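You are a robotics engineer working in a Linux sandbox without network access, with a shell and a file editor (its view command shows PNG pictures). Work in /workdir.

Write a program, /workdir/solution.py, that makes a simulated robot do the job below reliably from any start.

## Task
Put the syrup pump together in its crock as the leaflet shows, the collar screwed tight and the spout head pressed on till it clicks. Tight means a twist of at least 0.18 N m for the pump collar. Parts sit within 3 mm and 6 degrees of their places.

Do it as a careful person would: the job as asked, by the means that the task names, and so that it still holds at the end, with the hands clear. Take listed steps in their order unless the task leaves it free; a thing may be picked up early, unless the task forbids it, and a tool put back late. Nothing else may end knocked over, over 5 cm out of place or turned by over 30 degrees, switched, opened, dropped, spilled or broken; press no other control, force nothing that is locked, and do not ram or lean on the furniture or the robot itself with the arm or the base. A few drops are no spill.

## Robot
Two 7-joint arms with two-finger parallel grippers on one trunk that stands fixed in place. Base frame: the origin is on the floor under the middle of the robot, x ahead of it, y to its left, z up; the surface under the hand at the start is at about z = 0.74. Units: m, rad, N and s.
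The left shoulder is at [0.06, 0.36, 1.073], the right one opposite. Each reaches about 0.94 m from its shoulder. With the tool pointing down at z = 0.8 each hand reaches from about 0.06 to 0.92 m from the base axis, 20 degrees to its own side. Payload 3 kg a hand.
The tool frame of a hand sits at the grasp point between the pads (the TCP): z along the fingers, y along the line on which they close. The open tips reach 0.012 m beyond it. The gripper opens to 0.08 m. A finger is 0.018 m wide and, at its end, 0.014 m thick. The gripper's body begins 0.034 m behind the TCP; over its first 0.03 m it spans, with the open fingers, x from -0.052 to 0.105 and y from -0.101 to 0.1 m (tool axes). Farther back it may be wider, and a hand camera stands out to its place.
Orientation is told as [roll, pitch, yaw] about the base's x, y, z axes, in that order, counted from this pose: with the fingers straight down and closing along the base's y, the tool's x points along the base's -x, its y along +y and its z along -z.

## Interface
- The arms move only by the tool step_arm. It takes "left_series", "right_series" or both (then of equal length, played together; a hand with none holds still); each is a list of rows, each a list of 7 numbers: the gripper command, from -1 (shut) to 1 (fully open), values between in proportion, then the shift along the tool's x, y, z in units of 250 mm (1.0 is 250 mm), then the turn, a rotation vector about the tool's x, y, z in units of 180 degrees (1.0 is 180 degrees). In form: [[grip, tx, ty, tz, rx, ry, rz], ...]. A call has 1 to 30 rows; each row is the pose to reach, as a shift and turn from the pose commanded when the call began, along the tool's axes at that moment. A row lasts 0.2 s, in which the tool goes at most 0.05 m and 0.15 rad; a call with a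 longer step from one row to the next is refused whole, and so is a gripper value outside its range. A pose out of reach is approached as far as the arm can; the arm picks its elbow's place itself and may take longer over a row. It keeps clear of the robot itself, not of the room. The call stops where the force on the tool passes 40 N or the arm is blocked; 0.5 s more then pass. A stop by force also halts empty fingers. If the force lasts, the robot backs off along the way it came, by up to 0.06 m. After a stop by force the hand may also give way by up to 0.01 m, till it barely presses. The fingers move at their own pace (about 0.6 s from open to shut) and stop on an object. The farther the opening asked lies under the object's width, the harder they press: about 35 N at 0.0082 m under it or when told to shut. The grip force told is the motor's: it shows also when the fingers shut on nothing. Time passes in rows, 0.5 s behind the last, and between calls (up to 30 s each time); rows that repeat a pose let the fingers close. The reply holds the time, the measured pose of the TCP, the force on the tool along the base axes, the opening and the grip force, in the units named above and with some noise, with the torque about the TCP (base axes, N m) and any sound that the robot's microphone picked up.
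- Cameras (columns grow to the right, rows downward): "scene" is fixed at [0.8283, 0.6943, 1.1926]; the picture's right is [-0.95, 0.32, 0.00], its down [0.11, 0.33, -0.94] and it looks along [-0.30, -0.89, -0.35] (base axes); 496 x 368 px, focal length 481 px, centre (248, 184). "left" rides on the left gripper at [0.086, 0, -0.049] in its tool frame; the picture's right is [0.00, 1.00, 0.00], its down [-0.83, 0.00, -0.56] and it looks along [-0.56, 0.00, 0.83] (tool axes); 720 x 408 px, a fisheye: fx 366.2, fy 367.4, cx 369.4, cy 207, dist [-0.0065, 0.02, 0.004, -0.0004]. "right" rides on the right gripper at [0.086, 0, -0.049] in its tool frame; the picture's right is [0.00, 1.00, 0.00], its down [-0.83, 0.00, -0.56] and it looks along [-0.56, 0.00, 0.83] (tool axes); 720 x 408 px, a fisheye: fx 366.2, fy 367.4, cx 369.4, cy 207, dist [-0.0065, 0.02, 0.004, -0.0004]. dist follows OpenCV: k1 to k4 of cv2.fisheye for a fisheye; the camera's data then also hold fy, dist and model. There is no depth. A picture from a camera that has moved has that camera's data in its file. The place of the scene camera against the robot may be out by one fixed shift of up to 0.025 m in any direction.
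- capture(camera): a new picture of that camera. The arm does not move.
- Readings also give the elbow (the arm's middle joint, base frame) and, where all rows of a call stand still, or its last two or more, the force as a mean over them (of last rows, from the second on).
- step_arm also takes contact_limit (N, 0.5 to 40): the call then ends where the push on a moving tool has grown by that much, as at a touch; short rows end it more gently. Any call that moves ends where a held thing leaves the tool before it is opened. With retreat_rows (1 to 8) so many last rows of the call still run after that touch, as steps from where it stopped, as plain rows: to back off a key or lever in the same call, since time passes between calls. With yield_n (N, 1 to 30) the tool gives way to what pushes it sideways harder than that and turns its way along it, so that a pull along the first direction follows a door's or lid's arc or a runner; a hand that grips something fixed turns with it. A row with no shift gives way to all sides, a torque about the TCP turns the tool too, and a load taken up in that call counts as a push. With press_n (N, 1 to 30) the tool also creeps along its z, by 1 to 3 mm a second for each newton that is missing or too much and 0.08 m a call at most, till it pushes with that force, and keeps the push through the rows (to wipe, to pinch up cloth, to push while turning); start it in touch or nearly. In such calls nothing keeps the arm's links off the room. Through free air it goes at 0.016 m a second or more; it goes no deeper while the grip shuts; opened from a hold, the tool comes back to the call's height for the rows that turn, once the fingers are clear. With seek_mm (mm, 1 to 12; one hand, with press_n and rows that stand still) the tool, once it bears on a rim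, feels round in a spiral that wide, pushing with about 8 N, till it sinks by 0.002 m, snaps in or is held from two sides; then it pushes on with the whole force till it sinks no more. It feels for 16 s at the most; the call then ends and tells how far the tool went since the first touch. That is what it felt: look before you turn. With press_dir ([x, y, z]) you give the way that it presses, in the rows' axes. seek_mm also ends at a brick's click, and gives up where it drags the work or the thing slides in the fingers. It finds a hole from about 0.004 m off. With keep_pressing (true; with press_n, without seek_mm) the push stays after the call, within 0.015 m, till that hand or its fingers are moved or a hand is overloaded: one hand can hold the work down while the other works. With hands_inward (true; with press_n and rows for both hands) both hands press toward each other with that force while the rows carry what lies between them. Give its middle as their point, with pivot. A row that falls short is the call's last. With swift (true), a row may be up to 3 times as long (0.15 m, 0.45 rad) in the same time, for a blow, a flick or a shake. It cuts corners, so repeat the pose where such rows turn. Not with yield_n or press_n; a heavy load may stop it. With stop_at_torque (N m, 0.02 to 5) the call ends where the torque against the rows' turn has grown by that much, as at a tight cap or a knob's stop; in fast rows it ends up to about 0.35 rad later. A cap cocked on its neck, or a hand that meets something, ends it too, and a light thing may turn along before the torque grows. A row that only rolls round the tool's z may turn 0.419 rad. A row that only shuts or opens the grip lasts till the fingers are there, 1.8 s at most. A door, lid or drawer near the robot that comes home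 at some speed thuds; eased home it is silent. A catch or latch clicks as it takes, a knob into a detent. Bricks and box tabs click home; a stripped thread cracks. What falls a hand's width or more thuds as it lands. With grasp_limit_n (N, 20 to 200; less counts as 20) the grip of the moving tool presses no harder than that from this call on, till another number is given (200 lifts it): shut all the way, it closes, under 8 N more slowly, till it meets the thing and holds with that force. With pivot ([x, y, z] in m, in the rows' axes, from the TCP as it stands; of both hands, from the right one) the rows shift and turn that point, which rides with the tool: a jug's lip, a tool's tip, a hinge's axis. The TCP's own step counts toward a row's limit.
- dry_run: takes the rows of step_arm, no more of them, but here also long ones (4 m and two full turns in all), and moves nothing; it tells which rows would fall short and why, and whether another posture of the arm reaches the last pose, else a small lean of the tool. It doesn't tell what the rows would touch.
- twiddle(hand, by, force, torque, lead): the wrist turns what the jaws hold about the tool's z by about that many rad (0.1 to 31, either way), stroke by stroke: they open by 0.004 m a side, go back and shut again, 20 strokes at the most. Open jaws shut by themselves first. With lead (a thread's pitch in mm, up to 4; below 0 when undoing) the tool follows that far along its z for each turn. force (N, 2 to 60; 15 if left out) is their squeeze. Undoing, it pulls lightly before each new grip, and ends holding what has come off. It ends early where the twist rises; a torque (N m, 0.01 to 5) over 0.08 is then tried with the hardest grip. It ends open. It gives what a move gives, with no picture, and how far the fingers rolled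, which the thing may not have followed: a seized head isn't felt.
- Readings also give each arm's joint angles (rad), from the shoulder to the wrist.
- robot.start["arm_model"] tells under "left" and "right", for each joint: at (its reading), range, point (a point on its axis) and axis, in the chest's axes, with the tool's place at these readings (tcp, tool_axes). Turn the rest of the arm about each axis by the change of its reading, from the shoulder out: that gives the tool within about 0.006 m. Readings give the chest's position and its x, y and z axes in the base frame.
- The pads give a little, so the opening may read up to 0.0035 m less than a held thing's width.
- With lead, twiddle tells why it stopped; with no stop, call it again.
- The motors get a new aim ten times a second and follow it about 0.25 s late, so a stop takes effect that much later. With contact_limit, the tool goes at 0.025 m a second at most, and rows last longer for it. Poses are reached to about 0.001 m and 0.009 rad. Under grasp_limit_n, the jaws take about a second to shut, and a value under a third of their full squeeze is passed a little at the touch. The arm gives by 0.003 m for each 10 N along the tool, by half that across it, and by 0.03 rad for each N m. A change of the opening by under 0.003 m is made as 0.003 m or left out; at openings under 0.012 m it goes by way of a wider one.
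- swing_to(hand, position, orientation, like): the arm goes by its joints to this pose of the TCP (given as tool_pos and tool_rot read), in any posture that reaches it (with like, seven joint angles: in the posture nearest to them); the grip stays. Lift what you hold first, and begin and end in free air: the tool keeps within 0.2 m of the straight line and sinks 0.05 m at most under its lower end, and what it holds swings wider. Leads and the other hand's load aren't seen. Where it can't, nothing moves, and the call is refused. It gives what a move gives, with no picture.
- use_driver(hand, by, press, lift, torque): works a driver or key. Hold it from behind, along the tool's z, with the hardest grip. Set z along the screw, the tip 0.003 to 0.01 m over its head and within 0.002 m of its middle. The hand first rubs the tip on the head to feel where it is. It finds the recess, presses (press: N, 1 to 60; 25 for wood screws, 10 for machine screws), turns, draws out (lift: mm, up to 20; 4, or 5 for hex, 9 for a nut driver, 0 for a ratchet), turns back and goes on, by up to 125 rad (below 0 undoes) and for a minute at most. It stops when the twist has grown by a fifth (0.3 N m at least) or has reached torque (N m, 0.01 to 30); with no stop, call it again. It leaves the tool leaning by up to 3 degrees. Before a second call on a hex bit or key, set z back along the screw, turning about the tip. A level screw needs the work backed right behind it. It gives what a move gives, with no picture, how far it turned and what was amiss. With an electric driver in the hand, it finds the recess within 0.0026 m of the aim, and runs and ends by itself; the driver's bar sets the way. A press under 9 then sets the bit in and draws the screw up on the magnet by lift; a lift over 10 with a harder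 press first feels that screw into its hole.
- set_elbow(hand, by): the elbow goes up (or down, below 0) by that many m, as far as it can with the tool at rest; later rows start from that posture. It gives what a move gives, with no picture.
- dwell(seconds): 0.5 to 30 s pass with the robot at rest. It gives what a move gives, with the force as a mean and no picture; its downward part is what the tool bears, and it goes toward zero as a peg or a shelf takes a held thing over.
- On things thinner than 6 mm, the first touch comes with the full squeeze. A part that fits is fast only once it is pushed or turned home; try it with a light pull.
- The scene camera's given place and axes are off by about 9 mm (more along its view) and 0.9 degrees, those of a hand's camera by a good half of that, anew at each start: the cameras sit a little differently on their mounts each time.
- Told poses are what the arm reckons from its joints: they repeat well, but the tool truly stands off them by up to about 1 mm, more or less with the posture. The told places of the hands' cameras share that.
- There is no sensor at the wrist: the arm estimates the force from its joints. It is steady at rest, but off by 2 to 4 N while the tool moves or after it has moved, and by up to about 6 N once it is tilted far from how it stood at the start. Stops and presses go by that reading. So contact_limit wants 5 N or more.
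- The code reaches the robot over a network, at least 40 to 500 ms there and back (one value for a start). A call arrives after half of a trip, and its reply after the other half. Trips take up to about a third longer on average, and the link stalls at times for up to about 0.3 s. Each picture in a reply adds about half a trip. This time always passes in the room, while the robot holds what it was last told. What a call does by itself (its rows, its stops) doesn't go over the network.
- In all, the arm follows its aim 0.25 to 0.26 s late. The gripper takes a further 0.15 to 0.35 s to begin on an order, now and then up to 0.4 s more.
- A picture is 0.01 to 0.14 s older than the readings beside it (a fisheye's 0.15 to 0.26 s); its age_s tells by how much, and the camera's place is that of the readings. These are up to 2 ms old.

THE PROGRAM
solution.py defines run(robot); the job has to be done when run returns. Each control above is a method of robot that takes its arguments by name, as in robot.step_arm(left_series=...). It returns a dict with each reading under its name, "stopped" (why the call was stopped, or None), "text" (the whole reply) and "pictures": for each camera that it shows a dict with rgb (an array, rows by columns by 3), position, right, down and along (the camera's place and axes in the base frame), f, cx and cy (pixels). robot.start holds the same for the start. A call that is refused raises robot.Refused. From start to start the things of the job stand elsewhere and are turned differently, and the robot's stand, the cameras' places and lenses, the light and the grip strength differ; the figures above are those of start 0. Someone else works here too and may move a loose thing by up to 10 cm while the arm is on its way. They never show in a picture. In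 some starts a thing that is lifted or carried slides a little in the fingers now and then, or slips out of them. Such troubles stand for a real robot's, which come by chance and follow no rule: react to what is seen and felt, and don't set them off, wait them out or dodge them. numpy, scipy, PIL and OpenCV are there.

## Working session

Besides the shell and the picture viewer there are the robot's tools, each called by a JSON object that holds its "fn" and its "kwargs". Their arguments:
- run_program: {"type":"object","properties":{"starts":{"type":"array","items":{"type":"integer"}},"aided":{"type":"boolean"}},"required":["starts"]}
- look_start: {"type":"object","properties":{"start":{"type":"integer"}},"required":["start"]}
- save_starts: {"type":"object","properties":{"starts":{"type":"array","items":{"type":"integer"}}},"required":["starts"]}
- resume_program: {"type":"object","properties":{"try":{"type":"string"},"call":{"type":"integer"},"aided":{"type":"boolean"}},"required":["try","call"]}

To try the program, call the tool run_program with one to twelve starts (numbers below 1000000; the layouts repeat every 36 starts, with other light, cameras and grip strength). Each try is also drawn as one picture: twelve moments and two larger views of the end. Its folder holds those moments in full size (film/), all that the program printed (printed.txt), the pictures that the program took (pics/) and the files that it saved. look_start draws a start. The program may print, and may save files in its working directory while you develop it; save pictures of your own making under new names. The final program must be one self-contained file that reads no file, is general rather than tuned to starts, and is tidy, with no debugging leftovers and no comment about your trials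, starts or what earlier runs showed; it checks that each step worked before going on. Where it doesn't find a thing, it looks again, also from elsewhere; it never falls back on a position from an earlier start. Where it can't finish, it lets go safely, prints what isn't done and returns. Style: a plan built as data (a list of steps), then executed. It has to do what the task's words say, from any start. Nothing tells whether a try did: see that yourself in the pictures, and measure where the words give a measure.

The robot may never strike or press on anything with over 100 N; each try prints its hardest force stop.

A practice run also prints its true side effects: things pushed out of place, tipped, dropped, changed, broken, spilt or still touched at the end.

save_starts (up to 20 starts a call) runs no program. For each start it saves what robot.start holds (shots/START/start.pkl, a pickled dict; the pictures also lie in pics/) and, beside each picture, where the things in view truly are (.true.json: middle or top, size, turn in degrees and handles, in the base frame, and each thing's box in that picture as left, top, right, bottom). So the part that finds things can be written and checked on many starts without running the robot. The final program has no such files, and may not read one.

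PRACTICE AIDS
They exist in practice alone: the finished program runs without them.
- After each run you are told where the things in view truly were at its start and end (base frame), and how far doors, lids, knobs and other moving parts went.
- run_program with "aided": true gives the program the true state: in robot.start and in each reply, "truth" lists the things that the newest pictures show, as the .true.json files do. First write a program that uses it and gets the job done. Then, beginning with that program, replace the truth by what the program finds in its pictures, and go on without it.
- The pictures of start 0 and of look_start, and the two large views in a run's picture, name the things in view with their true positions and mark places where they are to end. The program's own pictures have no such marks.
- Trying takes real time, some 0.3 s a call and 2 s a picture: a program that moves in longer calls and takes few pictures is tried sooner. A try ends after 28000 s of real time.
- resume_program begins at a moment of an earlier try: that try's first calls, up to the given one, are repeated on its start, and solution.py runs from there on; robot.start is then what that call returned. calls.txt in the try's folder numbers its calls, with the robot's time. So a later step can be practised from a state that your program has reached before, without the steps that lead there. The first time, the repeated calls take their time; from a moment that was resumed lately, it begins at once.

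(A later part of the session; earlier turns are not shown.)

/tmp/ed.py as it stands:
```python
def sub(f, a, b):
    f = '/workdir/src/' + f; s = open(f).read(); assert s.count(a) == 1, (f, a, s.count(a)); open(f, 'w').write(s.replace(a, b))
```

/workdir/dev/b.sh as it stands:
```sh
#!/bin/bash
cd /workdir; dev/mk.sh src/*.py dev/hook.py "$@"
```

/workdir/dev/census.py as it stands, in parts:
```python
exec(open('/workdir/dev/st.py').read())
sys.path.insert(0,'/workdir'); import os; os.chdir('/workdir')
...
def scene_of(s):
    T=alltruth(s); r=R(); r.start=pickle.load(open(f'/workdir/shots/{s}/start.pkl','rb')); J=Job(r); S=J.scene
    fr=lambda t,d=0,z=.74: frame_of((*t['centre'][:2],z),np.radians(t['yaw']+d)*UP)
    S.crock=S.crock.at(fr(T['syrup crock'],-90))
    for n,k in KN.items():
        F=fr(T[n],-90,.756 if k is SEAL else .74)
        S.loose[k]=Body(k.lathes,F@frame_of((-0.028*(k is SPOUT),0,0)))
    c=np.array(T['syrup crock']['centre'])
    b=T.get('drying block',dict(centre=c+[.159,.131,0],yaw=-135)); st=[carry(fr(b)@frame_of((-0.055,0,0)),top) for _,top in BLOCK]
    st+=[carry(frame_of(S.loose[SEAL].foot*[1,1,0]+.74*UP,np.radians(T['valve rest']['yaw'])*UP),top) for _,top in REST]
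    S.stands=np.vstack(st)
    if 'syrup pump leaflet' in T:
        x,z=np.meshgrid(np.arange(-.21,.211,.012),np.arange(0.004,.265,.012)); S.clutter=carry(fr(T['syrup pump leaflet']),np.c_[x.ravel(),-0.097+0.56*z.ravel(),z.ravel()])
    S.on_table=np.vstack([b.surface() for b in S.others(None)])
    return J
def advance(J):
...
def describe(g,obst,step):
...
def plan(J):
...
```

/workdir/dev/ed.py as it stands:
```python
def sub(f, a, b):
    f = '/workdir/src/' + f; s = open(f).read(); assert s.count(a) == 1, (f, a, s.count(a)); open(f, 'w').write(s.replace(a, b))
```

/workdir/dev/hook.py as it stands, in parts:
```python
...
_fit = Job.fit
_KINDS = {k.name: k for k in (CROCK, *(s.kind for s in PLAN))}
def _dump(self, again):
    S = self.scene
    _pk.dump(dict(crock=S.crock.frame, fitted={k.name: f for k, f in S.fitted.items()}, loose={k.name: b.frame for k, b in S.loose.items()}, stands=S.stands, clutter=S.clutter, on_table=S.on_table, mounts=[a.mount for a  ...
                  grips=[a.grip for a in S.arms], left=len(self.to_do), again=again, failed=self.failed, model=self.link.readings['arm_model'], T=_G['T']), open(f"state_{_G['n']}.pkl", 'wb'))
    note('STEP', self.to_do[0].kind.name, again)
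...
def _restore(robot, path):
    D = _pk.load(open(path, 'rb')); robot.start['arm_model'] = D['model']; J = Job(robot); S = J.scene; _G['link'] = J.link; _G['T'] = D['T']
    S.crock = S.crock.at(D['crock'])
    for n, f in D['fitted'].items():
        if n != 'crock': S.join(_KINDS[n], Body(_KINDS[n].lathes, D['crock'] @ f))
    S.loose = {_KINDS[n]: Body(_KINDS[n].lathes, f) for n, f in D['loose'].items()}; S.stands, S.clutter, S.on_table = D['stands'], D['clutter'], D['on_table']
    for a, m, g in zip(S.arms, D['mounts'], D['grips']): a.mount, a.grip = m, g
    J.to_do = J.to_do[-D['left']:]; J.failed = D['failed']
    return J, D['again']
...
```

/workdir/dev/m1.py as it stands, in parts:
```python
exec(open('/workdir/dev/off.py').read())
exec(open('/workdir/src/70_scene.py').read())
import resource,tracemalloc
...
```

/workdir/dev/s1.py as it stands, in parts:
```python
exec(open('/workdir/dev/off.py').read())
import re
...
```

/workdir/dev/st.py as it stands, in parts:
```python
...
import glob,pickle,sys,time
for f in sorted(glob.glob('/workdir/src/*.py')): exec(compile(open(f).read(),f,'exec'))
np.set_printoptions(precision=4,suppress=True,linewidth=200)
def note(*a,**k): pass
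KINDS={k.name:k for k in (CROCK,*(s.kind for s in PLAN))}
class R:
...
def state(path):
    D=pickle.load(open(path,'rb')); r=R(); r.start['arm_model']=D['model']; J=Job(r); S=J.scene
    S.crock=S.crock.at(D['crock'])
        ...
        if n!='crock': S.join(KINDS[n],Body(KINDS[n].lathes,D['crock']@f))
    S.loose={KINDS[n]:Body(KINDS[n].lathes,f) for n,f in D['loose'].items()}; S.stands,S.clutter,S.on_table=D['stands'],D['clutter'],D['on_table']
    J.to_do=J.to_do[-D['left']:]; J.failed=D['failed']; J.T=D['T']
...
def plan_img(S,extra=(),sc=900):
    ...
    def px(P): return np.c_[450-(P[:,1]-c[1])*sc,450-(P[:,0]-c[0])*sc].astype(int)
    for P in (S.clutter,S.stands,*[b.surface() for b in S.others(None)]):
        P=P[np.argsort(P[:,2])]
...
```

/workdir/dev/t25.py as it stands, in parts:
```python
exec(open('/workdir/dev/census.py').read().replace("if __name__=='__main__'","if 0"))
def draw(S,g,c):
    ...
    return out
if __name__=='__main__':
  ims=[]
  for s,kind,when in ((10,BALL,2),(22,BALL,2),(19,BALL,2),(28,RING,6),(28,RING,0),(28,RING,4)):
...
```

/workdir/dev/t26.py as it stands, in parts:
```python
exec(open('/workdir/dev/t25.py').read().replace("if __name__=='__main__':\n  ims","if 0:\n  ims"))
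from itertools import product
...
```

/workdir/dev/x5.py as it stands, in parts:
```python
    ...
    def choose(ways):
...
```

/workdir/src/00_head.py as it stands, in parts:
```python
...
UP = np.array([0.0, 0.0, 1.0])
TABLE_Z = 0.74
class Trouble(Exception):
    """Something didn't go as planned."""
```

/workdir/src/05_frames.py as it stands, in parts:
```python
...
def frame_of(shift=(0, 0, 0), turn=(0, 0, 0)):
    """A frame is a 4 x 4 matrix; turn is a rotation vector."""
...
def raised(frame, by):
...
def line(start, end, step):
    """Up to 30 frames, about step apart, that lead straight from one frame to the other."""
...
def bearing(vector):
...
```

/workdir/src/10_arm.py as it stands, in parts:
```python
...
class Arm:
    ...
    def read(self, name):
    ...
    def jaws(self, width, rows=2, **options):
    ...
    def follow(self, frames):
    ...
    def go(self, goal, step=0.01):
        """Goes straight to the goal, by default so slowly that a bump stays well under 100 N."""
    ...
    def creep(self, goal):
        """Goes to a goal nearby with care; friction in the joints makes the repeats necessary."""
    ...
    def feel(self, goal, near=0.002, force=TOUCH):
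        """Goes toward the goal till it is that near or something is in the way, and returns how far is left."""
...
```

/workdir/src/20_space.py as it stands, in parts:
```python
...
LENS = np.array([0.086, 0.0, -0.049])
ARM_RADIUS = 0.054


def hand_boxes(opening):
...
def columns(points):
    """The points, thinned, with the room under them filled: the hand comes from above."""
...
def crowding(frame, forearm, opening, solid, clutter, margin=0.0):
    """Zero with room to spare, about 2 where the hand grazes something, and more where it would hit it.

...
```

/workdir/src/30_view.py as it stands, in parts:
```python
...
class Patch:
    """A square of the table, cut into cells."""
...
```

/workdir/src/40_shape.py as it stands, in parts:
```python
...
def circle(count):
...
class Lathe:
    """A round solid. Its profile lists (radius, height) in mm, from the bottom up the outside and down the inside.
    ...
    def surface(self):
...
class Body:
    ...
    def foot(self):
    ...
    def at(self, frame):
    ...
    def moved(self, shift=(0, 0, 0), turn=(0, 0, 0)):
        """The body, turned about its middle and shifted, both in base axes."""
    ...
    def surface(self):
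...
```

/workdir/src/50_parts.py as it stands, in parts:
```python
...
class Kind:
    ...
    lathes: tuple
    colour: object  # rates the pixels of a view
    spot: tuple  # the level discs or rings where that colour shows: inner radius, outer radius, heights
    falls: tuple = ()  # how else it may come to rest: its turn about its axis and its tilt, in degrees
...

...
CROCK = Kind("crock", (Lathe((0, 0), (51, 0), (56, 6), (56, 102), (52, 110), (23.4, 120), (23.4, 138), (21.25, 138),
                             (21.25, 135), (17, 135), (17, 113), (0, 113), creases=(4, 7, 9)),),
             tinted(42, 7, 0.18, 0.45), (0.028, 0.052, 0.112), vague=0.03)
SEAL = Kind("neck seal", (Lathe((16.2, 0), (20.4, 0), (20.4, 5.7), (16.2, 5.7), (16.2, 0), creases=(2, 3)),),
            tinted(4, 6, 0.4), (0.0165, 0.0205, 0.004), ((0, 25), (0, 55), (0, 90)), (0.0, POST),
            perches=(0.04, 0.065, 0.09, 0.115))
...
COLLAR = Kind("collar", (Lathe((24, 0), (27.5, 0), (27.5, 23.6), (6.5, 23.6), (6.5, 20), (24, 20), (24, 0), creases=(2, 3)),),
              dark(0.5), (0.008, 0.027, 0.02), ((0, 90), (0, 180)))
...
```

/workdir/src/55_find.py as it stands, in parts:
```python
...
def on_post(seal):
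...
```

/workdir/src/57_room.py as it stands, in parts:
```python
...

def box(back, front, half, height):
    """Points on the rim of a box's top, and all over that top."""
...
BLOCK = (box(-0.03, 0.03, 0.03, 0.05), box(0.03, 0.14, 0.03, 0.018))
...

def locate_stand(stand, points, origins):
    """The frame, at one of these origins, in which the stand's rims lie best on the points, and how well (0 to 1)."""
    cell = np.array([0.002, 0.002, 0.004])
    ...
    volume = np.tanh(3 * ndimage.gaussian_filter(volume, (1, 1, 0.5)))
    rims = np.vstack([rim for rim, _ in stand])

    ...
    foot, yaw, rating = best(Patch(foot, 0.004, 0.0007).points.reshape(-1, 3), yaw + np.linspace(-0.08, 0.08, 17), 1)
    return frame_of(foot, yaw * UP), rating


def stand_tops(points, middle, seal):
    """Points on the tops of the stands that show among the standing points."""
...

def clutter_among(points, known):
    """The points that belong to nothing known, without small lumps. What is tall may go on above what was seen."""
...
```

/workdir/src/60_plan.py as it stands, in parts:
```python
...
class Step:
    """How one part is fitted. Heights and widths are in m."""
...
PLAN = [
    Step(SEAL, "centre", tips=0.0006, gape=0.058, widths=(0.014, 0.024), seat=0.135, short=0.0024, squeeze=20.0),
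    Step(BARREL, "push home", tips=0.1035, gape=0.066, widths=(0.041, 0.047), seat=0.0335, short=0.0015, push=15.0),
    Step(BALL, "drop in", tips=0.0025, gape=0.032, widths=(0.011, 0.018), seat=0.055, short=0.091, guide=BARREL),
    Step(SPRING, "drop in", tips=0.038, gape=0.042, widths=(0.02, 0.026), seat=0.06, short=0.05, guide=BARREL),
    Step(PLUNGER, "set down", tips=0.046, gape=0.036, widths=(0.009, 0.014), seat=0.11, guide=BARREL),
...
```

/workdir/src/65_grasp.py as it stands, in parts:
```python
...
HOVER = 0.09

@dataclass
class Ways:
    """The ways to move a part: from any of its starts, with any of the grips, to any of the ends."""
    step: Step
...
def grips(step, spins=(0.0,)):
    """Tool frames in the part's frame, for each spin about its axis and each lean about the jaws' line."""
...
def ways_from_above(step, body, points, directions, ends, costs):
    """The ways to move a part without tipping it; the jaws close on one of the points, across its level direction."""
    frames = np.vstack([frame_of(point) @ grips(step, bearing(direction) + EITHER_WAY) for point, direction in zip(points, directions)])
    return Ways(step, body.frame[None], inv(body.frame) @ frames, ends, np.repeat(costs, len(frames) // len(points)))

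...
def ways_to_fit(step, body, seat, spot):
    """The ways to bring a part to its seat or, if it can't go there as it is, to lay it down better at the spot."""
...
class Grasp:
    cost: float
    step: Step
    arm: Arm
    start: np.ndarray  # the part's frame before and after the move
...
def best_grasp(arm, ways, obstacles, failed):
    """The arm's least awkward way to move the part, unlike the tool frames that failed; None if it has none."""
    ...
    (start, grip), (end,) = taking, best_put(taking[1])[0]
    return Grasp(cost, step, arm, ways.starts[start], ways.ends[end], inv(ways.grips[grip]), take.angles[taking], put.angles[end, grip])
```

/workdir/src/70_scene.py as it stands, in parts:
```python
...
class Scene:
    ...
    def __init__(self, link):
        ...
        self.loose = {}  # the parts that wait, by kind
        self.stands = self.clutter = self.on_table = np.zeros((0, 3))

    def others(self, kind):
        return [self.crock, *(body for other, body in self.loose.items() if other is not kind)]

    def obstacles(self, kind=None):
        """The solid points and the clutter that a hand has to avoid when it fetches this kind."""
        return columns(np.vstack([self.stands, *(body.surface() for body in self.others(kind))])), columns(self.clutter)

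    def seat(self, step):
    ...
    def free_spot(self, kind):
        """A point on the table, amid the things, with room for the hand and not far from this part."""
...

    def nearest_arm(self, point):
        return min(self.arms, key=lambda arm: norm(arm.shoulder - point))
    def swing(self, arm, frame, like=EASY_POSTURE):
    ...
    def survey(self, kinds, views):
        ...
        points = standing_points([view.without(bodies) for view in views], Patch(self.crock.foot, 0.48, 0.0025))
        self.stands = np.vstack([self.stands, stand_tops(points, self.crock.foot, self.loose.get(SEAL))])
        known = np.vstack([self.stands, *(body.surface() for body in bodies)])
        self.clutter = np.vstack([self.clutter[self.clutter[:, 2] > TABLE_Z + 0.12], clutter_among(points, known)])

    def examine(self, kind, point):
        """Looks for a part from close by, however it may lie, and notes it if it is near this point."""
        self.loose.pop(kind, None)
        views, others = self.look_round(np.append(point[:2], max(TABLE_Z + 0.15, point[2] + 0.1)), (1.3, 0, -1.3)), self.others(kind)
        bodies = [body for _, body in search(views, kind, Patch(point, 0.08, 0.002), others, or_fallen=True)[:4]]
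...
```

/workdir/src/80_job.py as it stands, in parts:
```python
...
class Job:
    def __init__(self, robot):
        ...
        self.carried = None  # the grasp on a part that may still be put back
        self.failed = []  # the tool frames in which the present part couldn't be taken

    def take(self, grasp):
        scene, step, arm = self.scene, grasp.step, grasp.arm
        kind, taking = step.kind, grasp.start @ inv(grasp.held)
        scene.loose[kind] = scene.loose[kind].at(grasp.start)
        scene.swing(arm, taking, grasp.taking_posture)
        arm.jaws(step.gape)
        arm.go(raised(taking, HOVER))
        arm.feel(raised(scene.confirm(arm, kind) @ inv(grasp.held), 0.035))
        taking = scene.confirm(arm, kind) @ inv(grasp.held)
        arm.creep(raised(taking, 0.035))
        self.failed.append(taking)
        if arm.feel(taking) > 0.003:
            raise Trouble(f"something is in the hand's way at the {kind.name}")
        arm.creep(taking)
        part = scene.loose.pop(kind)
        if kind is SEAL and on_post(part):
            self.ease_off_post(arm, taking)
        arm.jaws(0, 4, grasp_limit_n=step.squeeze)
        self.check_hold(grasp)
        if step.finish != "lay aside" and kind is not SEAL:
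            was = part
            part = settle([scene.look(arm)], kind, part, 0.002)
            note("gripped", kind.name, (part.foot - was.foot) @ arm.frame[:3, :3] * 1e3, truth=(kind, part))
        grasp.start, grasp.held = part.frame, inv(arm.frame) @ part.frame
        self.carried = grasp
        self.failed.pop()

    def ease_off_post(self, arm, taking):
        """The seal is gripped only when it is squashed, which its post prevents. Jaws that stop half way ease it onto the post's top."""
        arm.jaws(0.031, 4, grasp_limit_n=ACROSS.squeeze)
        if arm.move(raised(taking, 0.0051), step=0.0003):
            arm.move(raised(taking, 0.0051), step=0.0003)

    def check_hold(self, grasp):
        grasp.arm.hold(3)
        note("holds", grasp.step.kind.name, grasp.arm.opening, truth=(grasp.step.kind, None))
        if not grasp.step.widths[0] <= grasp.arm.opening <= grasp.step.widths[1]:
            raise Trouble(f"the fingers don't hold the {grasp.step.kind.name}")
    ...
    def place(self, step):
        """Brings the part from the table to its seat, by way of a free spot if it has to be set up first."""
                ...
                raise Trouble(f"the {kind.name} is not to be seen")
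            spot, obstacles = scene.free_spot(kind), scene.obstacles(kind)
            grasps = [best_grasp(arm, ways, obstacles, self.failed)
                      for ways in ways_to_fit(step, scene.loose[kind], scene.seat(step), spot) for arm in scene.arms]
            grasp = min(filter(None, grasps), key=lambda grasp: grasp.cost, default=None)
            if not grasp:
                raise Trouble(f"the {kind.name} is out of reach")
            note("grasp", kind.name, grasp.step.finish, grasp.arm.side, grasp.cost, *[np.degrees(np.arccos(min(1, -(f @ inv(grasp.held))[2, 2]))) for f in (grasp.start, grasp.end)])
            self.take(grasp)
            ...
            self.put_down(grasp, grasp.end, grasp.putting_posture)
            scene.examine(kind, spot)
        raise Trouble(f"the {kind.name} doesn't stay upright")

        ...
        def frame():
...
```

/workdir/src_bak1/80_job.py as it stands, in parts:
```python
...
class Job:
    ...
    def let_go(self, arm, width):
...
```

```bash
cd /workdir && cat > dev/t27.py <<'E'
exec(open('/workdir/dev/t25.py').read().replace("if __name__=='__main__':\n  ims","if 0:\n  ims"))
s=int(sys.argv[1]); when={28:6}.get(s,2)
J=scene_of(s); S=J.scene
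for _ in range(when): advance(J)
crock,stands=S.crock,S.stands.copy(); n=sum(len(t) for _,t in BLOCK)
for d in circle(8):
    if s==28: S.crock=crock.moved(0.04*d); mv=S.crock.surface(); rest=np.vstack([S.stands,S.clutter])
    else: S.stands=np.vstack([stands[:n]+0.035*d,stands[n:]]); mv=S.stands[:n]; rest=np.vstack([stands[n:],S.clutter,*[b.surface() for b in S.others(None)]])
    room=cKDTree(rest[:,:2]).query(mv[:,:2])[0].min()
    if room<0.005: print(s,d.round(1),'blocked'); continue
    t=time.time(); g,obst=plan(J); print(s,d.round(1),round(room,3),describe(g,obst,J.to_do[0]),round(time.time()-t,1),flush=True)
E
export OMP_NUM_THREADS=1; (python3 dev/t27.py 28 > /tmp/c1 & (python3 dev/t27.py 10; python3 dev/t27.py 22) > /tmp/c2; wait); cat /tmp/c1 /tmp/c2
```

```text
28 [1. 0. 0.] 0.036 portion ring set down l cost 875.1 lean 17 gaps [-17.6, 65.1] 4.3
28 [0.7 0.7 0. ] 0.024 portion ring set down r cost 154.6 lean 23 gaps [-12.3, 23.5] 4.5
28 [0. 1. 0.] 0.038 portion ring set down r cost 6.1 lean 40 gaps [2.3, 0.5] 4.0
28 [-0.7  0.7  0. ] 0.068 portion ring set down l cost 3.2 lean 34 gaps [4.5, 63.1] 3.2
28 [-1.  0.  0.] 0.093 portion ring set down l cost 2.7 lean 23 gaps [6.1, 62.4] 3.7
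28 [-0.7 -0.7  0. ] 0.104 portion ring set down l cost 2.7 lean 23 gaps [6.1, 62.4] 3.6
28 [-0. -1.  0.] 0.092 portion ring set down l cost 5.0 lean 34 gaps [1.5, 53.1] 3.6
28 [ 0.7 -0.7  0. ] 0.064 portion ring set down l cost 118.1 lean 52 gaps [-11.5, 58.6] 4.3
10 [1. 0. 0.] blocked
10 [0.7 0.7 0. ] blocked
10 [0. 1. 0.] 0.023 ball drop in l cost 7.6 lean 17 gaps [-2.4, 230.4] 1.6
10 [-0.7  0.7  0. ] 0.043 ball drop in l cost 2.1 lean 17 gaps [9.2, 230.4] 1.1
10 [-1.  0.  0.] 0.039 ball drop in l cost 1.6 lean 17 gaps [11.7, 97.4] 0.9
10 [-0.7 -0.7  0. ] 0.028 ball drop in l cost 1.6 lean 17 gaps [14.2, 88.5] 0.8
10 [-0. -1.  0.] 0.04 ball drop in l cost 3.7 lean 46 gaps [5.6, 273.1] 1.2
10 [ 0.7 -0.7  0. ] 0.025 ball drop in l cost 5.8 lean 46 gaps [0.0, 273.1] 1.5
22 [1. 0. 0.] 0.026 ball drop in r cost 7.7 lean 29 gaps [1.4, -8.1] 1.4
22 [0.7 0.7 0. ] 0.05 ball drop in r cost 6.3 lean 29 gaps [8.3, -8.1] 1.3
22 [0. 1. 0.] 0.026 ball drop in l cost 2.8 lean 34 gaps [13.1, 42.8] 1.5
22 [-0.7  0.7  0. ] 0.015 ball drop in l cost 2.9 lean 34 gaps [8.7, 42.1] 1.3
22 [-1.  0.  0.] 0.026 ball drop in l cost 3.6 lean 34 gaps [6.5, 30.0] 1.4
22 [-0.7 -0.7  0. ] 0.029 ball drop in r cost 51.4 lean 29 gaps [-8.9, 9.8] 1.3
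22 [-0. -1.  0.] 0.026 ball drop in r cost 52.5 lean 29 gaps [-8.9, 9.8] 1.7
22 [ 0.7 -0.7  0. ] 0.015 ball drop in r cost 18.0 lean 34 gaps [-4.7, -7.0] 1.4
```

```bash
cd /workdir && ls -d runs/*_start10 runs/*_start22; for r in $(ls -d runs/*_start10 runs/*_start22); do ls $r/log.txt 2>/dev/null && grep -E "ball|stand " $r/log.txt | cut -c1-170 | head -24; done; grep -h "stand 1\|stand [4-9]" runs/06[23]*/log.txt | awk '{print $3,$4}' | sort | tr '\n' ';'
```

```text
runs/023_start22
runs/030_start22
runs/041_start10
runs/041_start22
runs/041_start10/log.txt
[113|142|v25] found ball 0.2397 [0.8683, 0.1545, 0.74] || T [0.868, 0.153, 0.748] tilt 0 yaw 16.0 z [0.74, 0.756] err [0.3, 1.5, 0.0]
[113|142|v25] stand 32 0.3409
[113|142|v25] stand 28 0.3396
[268|482|v45] STEP ball False
[268|482|v45] TROUBLE the ball is not to be seen || T [0.868, 0.153, 0.748] tilt 0 yaw 16.0 z [0.74, 0.756]
[272|519|v45] STEP ball True
[330|603|v59] found ball 0.8275 [0.868, 0.1542, 0.74] || T [0.868, 0.153, 0.748] tilt 0 yaw 16.0 z [0.74, 0.756] err [-0.0, 1.2, 0.0]
[330|603|v59] stand 32 0.2228
[335|618|v60] inside ball 0.4865 0 || T [0.868, 0.153, 0.748] tilt 0 yaw 16.0 z [0.74, 0.756] err [-266.1, -186.2, 55.0]
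[335|618|v60] candidate ball 0.8281 [0.868, 0.1543, 0.748] 0 || T [0.868, 0.153, 0.748] tilt 0 yaw 16.0 z [0.74, 0.756]
[351|650|v63] examined ball 0.9705 [0.8684, 0.154, 0.748] 0 || T [0.868, 0.153, 0.748] tilt 0 yaw 16.0 z [0.74, 0.756]
[351|650|v63] grasp ball drop in left 10.5 22.92 22.92
[357|665|v64] confirm ball 0.4 [0.8682, 0.1541, 0.74] || T [0.868, 0.153, 0.748] tilt 0 yaw 16.0 z [0.74, 0.756] err [0.2, 1.1, 0.0]
[360|674|v65] confirm ball 0.1408 [0.8662, 0.1596, 0.74] || T [0.868, 0.153, 0.748] tilt 0 yaw 16.0 z [0.74, 0.756] err [-1.8, 6.6, 0.0]
[360|674|v65] TROUBLE the ball is not where it was || T [0.868, 0.153, 0.748] tilt 0 yaw 16.0 z [0.74, 0.756]
[364|680|v65] STEP ball True
[421|761|v79] found ball 0.8278 [0.868, 0.1546, 0.74] || T [0.868, 0.153, 0.748] tilt 0 yaw 16.0 z [0.74, 0.756] err [0.0, 1.6, 0.0]
[421|761|v79] stand 32 0.2477
[426|779|v80] inside ball 0.4624 0 || T [0.868, 0.153, 0.748] tilt 0 yaw 16.0 z [0.74, 0.756] err [-266.3, -186.4, 55.0]
[426|779|v80] candidate ball 0.8282 [0.868, 0.1546, 0.748] 0 || T [0.868, 0.153, 0.748] tilt 0 yaw 16.0 z [0.74, 0.756]
[442|812|v83] examined ball 0.97 [0.8685, 0.154, 0.748] 0 || T [0.868, 0.153, 0.748] tilt 0 yaw 16.0 z [0.74, 0.756]
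[442|812|v83] grasp ball drop in left 10.31 22.92 22.92
[448|827|v84] confirm ball 0.4775 [0.8681, 0.1541, 0.74] || T [0.868, 0.153, 0.748] tilt 0 yaw 16.0 z [0.74, 0.756] err [0.1, 1.1, 0.0]
[451|836|v85] confirm ball 0.1528 [0.8632, 0.1582, 0.74] || T [0.868, 0.153, 0.748] tilt 0 yaw 16.0 z [0.74, 0.756] err [-4.8, 5.2, 0.0]
runs/041_start22/log.txt
[114|152|v25] found ball 0.9368 [0.8524, -0.0063, 0.74] || T [0.853, -0.007, 0.748] tilt 0 yaw 173.0 z [0.74, 0.756] err [-0.6, 0.7, 0.0]
[114|152|v25] stand 32 0.448
[114|152|v25] stand 28 0.284
[218|347|v44] found ball 0.9636 [0.8517, -0.0068, 0.74] || T [0.853, -0.007, 0.748] tilt 0 yaw 173.0 z [0.74, 0.756] err [-1.3, 0.2, 0.0]
[218|347|v44] stand 32 0.2654
[385|726|v81] found ball 0.9527 [0.8523, -0.0066, 0.74] || T [0.853, -0.007, 0.748] tilt 0 yaw 173.0 z [0.74, 0.756] err [-0.7, 0.4, 0.0]
[385|726|v81] stand 32 0.2304
[582|1114|v124] found ball 0.9616 [0.8519, -0.0065, 0.74] || T [0.853, -0.007, 0.748] tilt 0 yaw 173.0 z [0.74, 0.756] err [-1.1, 0.5, 0.0]
[582|1114|v124] stand 32 0.2604
[718|1372|v150] found ball 0.9629 [0.8518, -0.0065, 0.74] || T [0.853, -0.007, 0.748] tilt 0 yaw 173.0 z [0.74, 0.756] err [-1.2, 0.5, 0.0]
[718|1372|v150] stand 32 0.2342
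[811|1537|v169] found ball 0.9553 [0.8518, -0.0064, 0.74] || T [0.853, -0.007, 0.748] tilt 0 yaw 173.0 z [0.74, 0.756] err [-1.2, 0.6, 0.0]
[811|1537|v169] stand 32 0.3136
```

```bash
cd /workdir && cat > /tmp/e.py <<'E'
exec(open('dev/ed.py').read())
import re
# stands become bodies
s=open('src/57_room.py').read()
a=s.index('def box(back'); b=s.index('def locate_stand')
s=s[:a]+s[b:]
s=s.replace('''"""The frame, at one of these origins, in which the stand's rims lie best on the points, and how well (0 to 1)."""''','''"""The stand, at the one of these origins where its rims lie best on the points, and how well they do (0 to 1)."""''')
s=s.replace("rims = np.vstack([rim for rim, _ in stand])","rims = np.vstack([box.rim for box in stand.solids[:2]])")
s=s.replace("    return frame_of(foot, yaw * UP), rating\n","    return Body(stand.solids, frame_of(foot, yaw * UP)), rating\n")
a=s.index('def stand_tops'); b=s.index('def clutter_among')
s=s[:a]+'''def stands_among(points, middle, seal):
    """The stands that show among the standing points, by kind."""
    origins = Patch(middle, 0.48, 0.004).points.reshape(-1, 3)
    level = points[np.abs(points[:, 2] - TABLE_Z - 0.05) < 0.003]
    places = {BLOCK: origins[cKDTree(level[:, :2]).query(origins[:, :2], distance_upper_bound=0.022)[0] < 1],
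              REST: np.array([[*seal.foot[:2], TABLE_Z]] if seal and on_post(seal) else [])}
    found = {stand: locate_stand(stand, points, origins) for stand, origins in places.items() if len(origins)}
    for stand, (body, rating) in found.items(): note("stand", stand.name, rating, body.foot, np.degrees(bearing(body.frame[:3, 0])))
    return {stand: body for stand, (body, rating) in found.items() if rating > 0.18}


'''+s[b:]
open('src/57_room.py','w').write(s)
sub('40_shape.py','''@dataclass
class Body:
    """A thing made of lathes,''','''class Box:
    """A solid that only has to be avoided, told by points all over its top and on that top's rim."""
    seat = np.eye(4)

    def __init__(self, back, front, half, height):
        along, across = np.meshgrid(np.linspace(back, front, int((front - back) / 0.004)), np.linspace(-half, half, int(half / 0.002)))
        top = np.dstack([along, across, np.full_like(along, height)])
        self.rim, self.surface = np.vstack([top[0, ::2], top[-1, ::2], top[::2, 0], top[::2, -1]]), top.reshape(-1, 3)


@dataclass
class Body:
    """A thing made of solids,''')
sub('50_parts.py','''    colour: object  # rates the pixels of a view
    spot: tuple  #''','''    colour: object = colourless  # rates the pixels of a view
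    spot: tuple = ()  #''')
open('src/50_parts.py','a').write('''
# The stands that the parts dry on. The block's origin is under its high end, the rest's under the seal's post.
BLOCK = Kind("block", (Box(-0.03, 0.03, 0.03, 0.05), Box(0.03, 0.14, 0.03, 0.018)))
REST = Kind("rest", (Box(-0.092, -0.032, 0.025, 0.015), Box(-0.032, 0.028, 0.025, 0.005), Lathe((19, 0), (19, 16))))
''')
import glob
for f in glob.glob('src/*.py')+['dev/hook.py','dev/st.py','dev/census.py','dev/off.py']:
    s=open(f).read(); t=re.sub(r'\blathes\b','solids',s); t=re.sub(r'\blathe\b','solid',t)
    if t!=s: open(f,'w').write(t)
sub('70_scene.py','''        self.stands = self.clutter = self.on_table = np.zeros((0, 3))
''','''        self.stands = {}
        self.clutter = self.on_table = np.zeros((0, 3))
''')
sub('70_scene.py','''        return [self.crock, *(body for other, body in self.loose.items() if other is not kind)]
''','''        return [body for other, body in {CROCK: self.crock, **self.loose}.items() if other is not kind]

    def solid_points(self, kind=None):
        bodies = self.others(kind) + [body for stand, body in self.stands.items() if stand is not kind]
        return np.vstack([body.surface() for body in bodies])
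''')
sub('70_scene.py','''        return columns(np.vstack([self.stands, *(body.surface() for body in self.others(kind))])), columns(self.clutter)
''','''        return columns(self.solid_points(kind)), columns(self.clutter)

    def supposing(self, kind, body):
        """The scene as it would be with the crock or a stand in another place."""
        scene = copy(self)
        scene.crock, scene.stands = (body, self.stands) if kind is CROCK else (self.crock, {**self.stands, kind: body})
        return scene
''')
sub('70_scene.py','''        self.stands = np.vstack([self.stands, stand_tops(points, self.crock.foot, self.loose.get(SEAL))])
        known = np.vstack([self.stands, *(body.surface() for body in bodies)])
        self.clutter = np.vstack([self.clutter[self.clutter[:, 2] > TABLE_Z + 0.12], clutter_among(points, known)])
''','''        self.stands.update(stands_among(points, self.crock.foot, self.loose.get(SEAL)))
        self.clutter = np.vstack([self.clutter[self.clutter[:, 2] > TABLE_Z + 0.12], clutter_among(points, self.solid_points())])
''')
sub('70_scene.py','''    def nearest_arm(self, point):''','''    def choose(self, options, obstacles, failed=()):
        """The least awkward grasp of either arm, among a list of ways."""
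        grasps = [best_grasp(arm, ways, obstacles, failed) for ways in options for arm in self.arms]
        return min(filter(None, grasps), key=lambda grasp: grasp.cost, default=None)

    def grasp_for(self, step, failed):
        options = ways_to_fit(step, self.loose[step.kind], self.seat(step), self.free_spot(step.kind))
        return self.choose(options, self.obstacles(step.kind), failed)

    def ways_to_make_room(self, kind):
        """The short slides of the crock or the block that end in the clear, each with the scene that it would leave."""
        body = {CROCK: self.crock, **self.stands}[kind]
        step = SLIDE_BLOCK if kind is BLOCK else replace(SLIDE_BY_COLLAR if COLLAR in self.fitted else SLIDE_BY_NECK,
                                                         kind=replace(CROCK, solids=body.solids))
        directions = [body.frame[:3, 0]] if kind is BLOCK else circle(12)[:6]
        around = cKDTree(np.vstack(self.obstacles(kind))[:, :2])
        for shift in SLIDE * circle(8):
            end = body.at(frame_of(shift) @ body.frame)
            if around.query(end.surface()[:, :2])[0].min() > 0.008:
                yield ways_from_above(step, body, [body.foot] * len(directions), directions, end.frame[None], 0.0), self.supposing(kind, end)

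    def nearest_arm(self, point):''')
sub('70_scene.py','(1.3, 0, -1.3)), self.others(kind)','(2.2, 0.75, -0.75, -2.2)), self.others(kind)')
sub('65_grasp.py','''np.repeat(costs, len(frames) // len(points)))''','''np.repeat(costs + np.zeros(len(points)), len(frames) // len(points)))''')
sub('65_grasp.py','''    cost: float
    step: Step''','''    cost: float
    crowding: float  # of the hand where it takes the part
    step: Step''')
sub('65_grasp.py','''    return Grasp(cost, step, arm, ways.starts[start], ways.ends[end], inv(ways.grips[grip]), take.angles[taking], put.angles[end, grip])''','''    return Grasp(cost, take.crowding(taking), step, arm, ways.starts[start], ways.ends[end], inv(ways.grips[grip]),
                 take.angles[taking], put.angles[end, grip])''')
open('src/60_plan.py','a').write('''
# Where the crock or the block leaves the hand no room at a part, it is slid this far aside, once at the most.
SLIDE = 0.037
SLIDE_BLOCK = Step(BLOCK, "lay aside", tips=0.032, gape=0.08, widths=(0.055, 0.064))
SLIDE_BY_NECK = Step(CROCK, "lay aside", tips=0.125, gape=0.076, widths=(0.042, 0.05))
SLIDE_BY_COLLAR = Step(CROCK, "lay aside", tips=0.1455, gape=0.076, widths=(0.05, 0.057))
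''')
sub('80_job.py','''        self.failed = []  # the tool frames in which the present part couldn't be taken
''','''        self.failed = []  # the tool frames in which the present part couldn't be taken
        self.may_slide = [CROCK, BLOCK]

    def hover(self, grasp):
        """Brings the open hand over the place where it is to grip, and returns that place."""
        taking = grasp.start @ inv(grasp.held)
        self.scene.swing(grasp.arm, taking, grasp.taking_posture)
        grasp.arm.jaws(grasp.step.gape)
        grasp.arm.go(raised(taking, HOVER))
        return taking

    def slide(self, grasp):
        """Grips a heavy thing, takes most of its weight, and slides it to the grasp's end."""
        arm, taking, end = grasp.arm, self.hover(grasp), grasp.end @ inv(grasp.held)
        if arm.feel(taking) > 0.003:
            raise Trouble(f"something is in the hand's way at the {grasp.step.kind.name}")
        arm.creep(taking)
        arm.jaws(0, 4, grasp_limit_n=grasp.step.squeeze)
        self.check_hold(grasp)
        arm.follow(np.vstack([line(raised(taking, 0.004), raised(end, 0.004), 0.002), [end]]))
        arm.let_go(grasp.step.gape)

    def make_room(self, step, cost):
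        """Slides the crock or the block aside if that makes the step's grasp cost less than this. Returns whether it did."""
        scene, options = self.scene, []
        for kind in self.may_slide:
            for ways, after in scene.ways_to_make_room(kind) if kind is CROCK or kind in scene.stands else []:
                grasp = after.grasp_for(step, [])
                slide = grasp and grasp.cost < cost and scene.choose([ways], scene.obstacles(kind))
                note("room", kind.name, ways.ends[0][:3, 3] - ways.starts[0][:3, 3], grasp and grasp.cost, slide and slide.cost)
                if slide and slide.crowding < GRAZING:
                    options.append((grasp.cost + 0.3 * slide.cost, kind, slide, after))
        if options:
            _, kind, slide, after = min(options, key=lambda option: option[0])
            self.may_slide.remove(kind)
            self.slide(slide)
            scene.crock, scene.stands = after.crock, after.stands
        return bool(options)
''')
sub('80_job.py','''        kind, taking = step.kind, grasp.start @ inv(grasp.held)
        scene.loose[kind] = scene.loose[kind].at(grasp.start)
        scene.swing(arm, taking, grasp.taking_posture)
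        arm.jaws(step.gape)
        arm.go(raised(taking, HOVER))
        arm.feel(''','''        kind = step.kind
        scene.loose[kind] = scene.loose[kind].at(grasp.start)
        self.failed.append(self.hover(grasp))
        arm.feel(''')
sub('80_job.py','''        self.failed.append(taking)
''','')
sub('80_job.py','''            spot, obstacles = scene.free_spot(kind), scene.obstacles(kind)
            grasps = [best_grasp(arm, ways, obstacles, self.failed)
                      for ways in ways_to_fit(step, scene.loose[kind], scene.seat(step), spot) for arm in scene.arms]
            grasp = min(filter(None, grasps), key=lambda grasp: grasp.cost, default=None)
            if not grasp:
                raise Trouble(f"the {kind.name} is out of reach")
            note("grasp", kind.name, grasp.step.finish, grasp.arm.side, grasp.cost,''','''            grasp = scene.grasp_for(step, self.failed)
            if grasp and grasp.crowding > GRAZING and self.make_room(step, grasp.cost - 1):
                raise Trouble(f"room had to be made at the {kind.name}")
            if not grasp or grasp.crowding > HITTING:
                raise Trouble(f"the {kind.name} is out of reach")
            note("grasp", kind.name, grasp.step.finish, grasp.arm.side, grasp.cost, grasp.crowding,''')
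sub('80_job.py','''            scene.examine(kind, spot)
''','''            scene.examine(kind, grasp.end[:3, 3])
''')
sub('20_space.py','''ARM_RADIUS = 0.054
''','''ARM_RADIUS = 0.054
GRAZING, HITTING = 1.8, 20.0  # on the scale of crowding
''')
sub('20_space.py','''"""Zero with room to spare, about 2 where the hand grazes something, and more where it would hit it.''','''"""Zero with room to spare; it grows fast as the arm comes close to something and into it.''')
# dev files
s=open('dev/hook.py').read()
s=s.replace("stands=S.stands,","stands={k.name: b.frame for k, b in S.stands.items()}, may_slide=[k.name for k in self.may_slide],")
s=s.replace("for k in (CROCK, *(s.kind for s in PLAN))}","for k in (CROCK, BLOCK, REST, *(s.kind for s in PLAN))}")
s=s.replace("S.stands, S.clutter, S.on_table = D['stands'], D['clutter'], D['on_table']","S.clutter, S.on_table = D['clutter'], D['on_table']; S.stands = {_KINDS[n]: Body(_KINDS[n].solids, f) for n, f in D['stands'].items()}; J.may_slide = [_KINDS[n] for n in D['may_slide']]")
s=s.replace("_KN = {","_KN = {'block': 'drying block', ")
open('dev/hook.py','w').write(s)
s=open('dev/st.py').read()
s=s.replace("for k in (CROCK,*(s.kind","for k in (CROCK,BLOCK,REST,*(s.kind").replace("S.stands,S.clutter,S.on_table=D['stands'],D['clutter'],D['on_table']","S.clutter,S.on_table=D['clutter'],D['on_table']; S.stands={KINDS[n]:Body(KINDS[n].solids,f) for n,f in D['stands'].items()}").replace("(S.clutter,S.stands,*[b.surface() for b in S.others(None)])","(S.clutter,S.solid_points())")
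open('dev/st.py','w').write(s)
s=open('dev/census.py').read()
a=s.index("; st=[carry"); b=s.index("    if 'syrup pump leaflet' in T")
s=s[:a]+"\n    S.stands={BLOCK:Body(BLOCK.solids,fr(b)@frame_of((-0.055,0,0))),REST:Body(REST.solids,frame_of(S.loose[SEAL].foot*[1,1,0]+.74*UP,np.radians(T['valve rest']['yaw'])*UP))}\n"+s[b:]
open('dev/census.py','w').write(s)
E
python3 /tmp/e.py && cat > dev/t28.py <<'E'
exec(open('/workdir/dev/census.py').read().replace("if __name__=='__main__'","if 0"))
def note(*a,**k): print(*[np.round(x,3) if isinstance(x,(float,np.ndarray)) else x for x in a])
Job.slide=lambda self,g: print('SLIDE',g.step.kind.name,g.arm.side,g.end[:3,3]-g.start[:3,3],(g.start@inv(g.held))[:3],g.crowding)
for s in map(int,sys.argv[1:]):
    J=scene_of(s); S=J.scene
    for _ in range({28:6}.get(s,2)): advance(J)
    t=time.time(); g=S.grasp_for(J.to_do[0],[]); print(s,g.cost,g.crowding); print(J.make_room(J.to_do[0],g.cost-1),time.time()-t)
E
export OMP_NUM_THREADS=1; (python3 dev/t28.py 28 > /tmp/c1 2>&1 & python3 dev/t28.py 10 22 > /tmp/c2 2>&1; wait); cat /tmp/c1 /tmp/c2
```

```text
28 67.2215124338595 63.36237033373204
room crock [0.037 0.    0.   ] 724.513 False
room crock [0.026 0.026 0.   ] 153.933 False
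room crock [0.    0.037 0.   ] 6.832 0.685
room crock [-0.026  0.026  0.   ] 3.41 0.675
room crock [-0.037  0.     0.   ] 2.803 0.677
room crock [-0.026 -0.026  0.   ] 2.714 0.688
room crock [ 0.    -0.037  0.   ] 5.527 0.702
room crock [ 0.026 -0.026  0.   ] 133.073 False
room block [0.037 0.    0.   ] 67.222 False
room block [0.026 0.026 0.   ] 67.222 False
room block [-0.026 -0.026  0.   ] 67.222 False
room block [ 0.    -0.037  0.   ] 67.222 False
room block [ 0.026 -0.026  0.   ] 71.433 False
SLIDE crock left [-0.0262 -0.0262  0.    ] [[-0.866  -0.5    -0.      0.672 ]
 [-0.5     0.866  -0.      0.035 ]
 [ 0.      0.     -1.      0.8975]] 4.736696739542384e-28
True 65.88013935089111
10 9.899632072163536 6.5467500968252565
room crock [0.037 0.    0.   ] 9.873 False
room crock [0.026 0.026 0.   ] 10.018 False
room crock [0.    0.037 0.   ] 9.851 False
room crock [-0.026  0.026  0.   ] 9.91 False
room crock [-0.037  0.     0.   ] 9.821 False
room crock [-0.026 -0.026  0.   ] 9.938 False
room crock [ 0.    -0.037  0.   ] 9.847 False
room crock [ 0.026 -0.026  0.   ] 9.939 False
room block [0.    0.037 0.   ] 9.174 False
room block [-0.026  0.026  0.   ] 2.032 0.756
room block [-0.037  0.     0.   ] 1.628 0.755
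room block [-0.026 -0.026  0.   ] 1.636 0.764
room block [ 0.    -0.037  0.   ] 3.064 0.793
room block [ 0.026 -0.026  0.   ] 5.744 1.241
SLIDE block left [-0.037  0.     0.   ] [[ 0.7071  0.7071  0.      0.7989]
 [ 0.7071 -0.7071 -0.      0.1339]
 [-0.      0.     -1.      0.784 ]] 9.073724954396994e-08
True 19.400516033172607
22 7.354424535736117 4.065903670160304
room crock [0.037 0.    0.   ] 36.668 False
room crock [0.026 0.026 0.   ] 8.465 False
room crock [0.    0.037 0.   ] 7.519 False
room crock [-0.026  0.026  0.   ] 7.302 False
room crock [-0.037  0.     0.   ] 7.375 False
room crock [-0.026 -0.026  0.   ] 7.321 False
room crock [ 0.    -0.037  0.   ] 7.6 False
room crock [ 0.026 -0.026  0.   ] 7.342 False
room block [0.037 0.    0.   ] 8.095 False
room block [0.026 0.026 0.   ] 6.196 1.432
room block [0.    0.037 0.   ] 2.837 1.038
room block [-0.026  0.026  0.   ] 2.875 1.03
room block [-0.037  0.     0.   ] 3.519 1.038
room block [-0.026 -0.026  0.   ] 42.114 False
room block [ 0.    -0.037  0.   ] 54.774 False
room block [ 0.026 -0.026  0.   ] 21.199 False
SLIDE block left [0.    0.037 0.   ] [[-0.7036 -0.7071  0.0706  0.7989]
 [-0.7036  0.7071  0.0706  0.0639]
 [-0.0998 -0.     -0.995   0.7848]] 3.431154329415099e-05
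True 25.391801595687866
```

```bash
cd /workdir && cat > /tmp/e.py <<'E'
exec(open('dev/ed.py').read())
sub('80_job.py','after.grasp_for(step, [])','after.grasp_for(step, self.failed)')
sub('80_job.py','''            scene.crock, scene.stands = after.crock, after.stands
''','''            scene.crock, scene.stands, self.failed = after.crock, after.stands, []
''')
E
python3 /tmp/e.py && dev/b.sh
```

```text
(no output)
```

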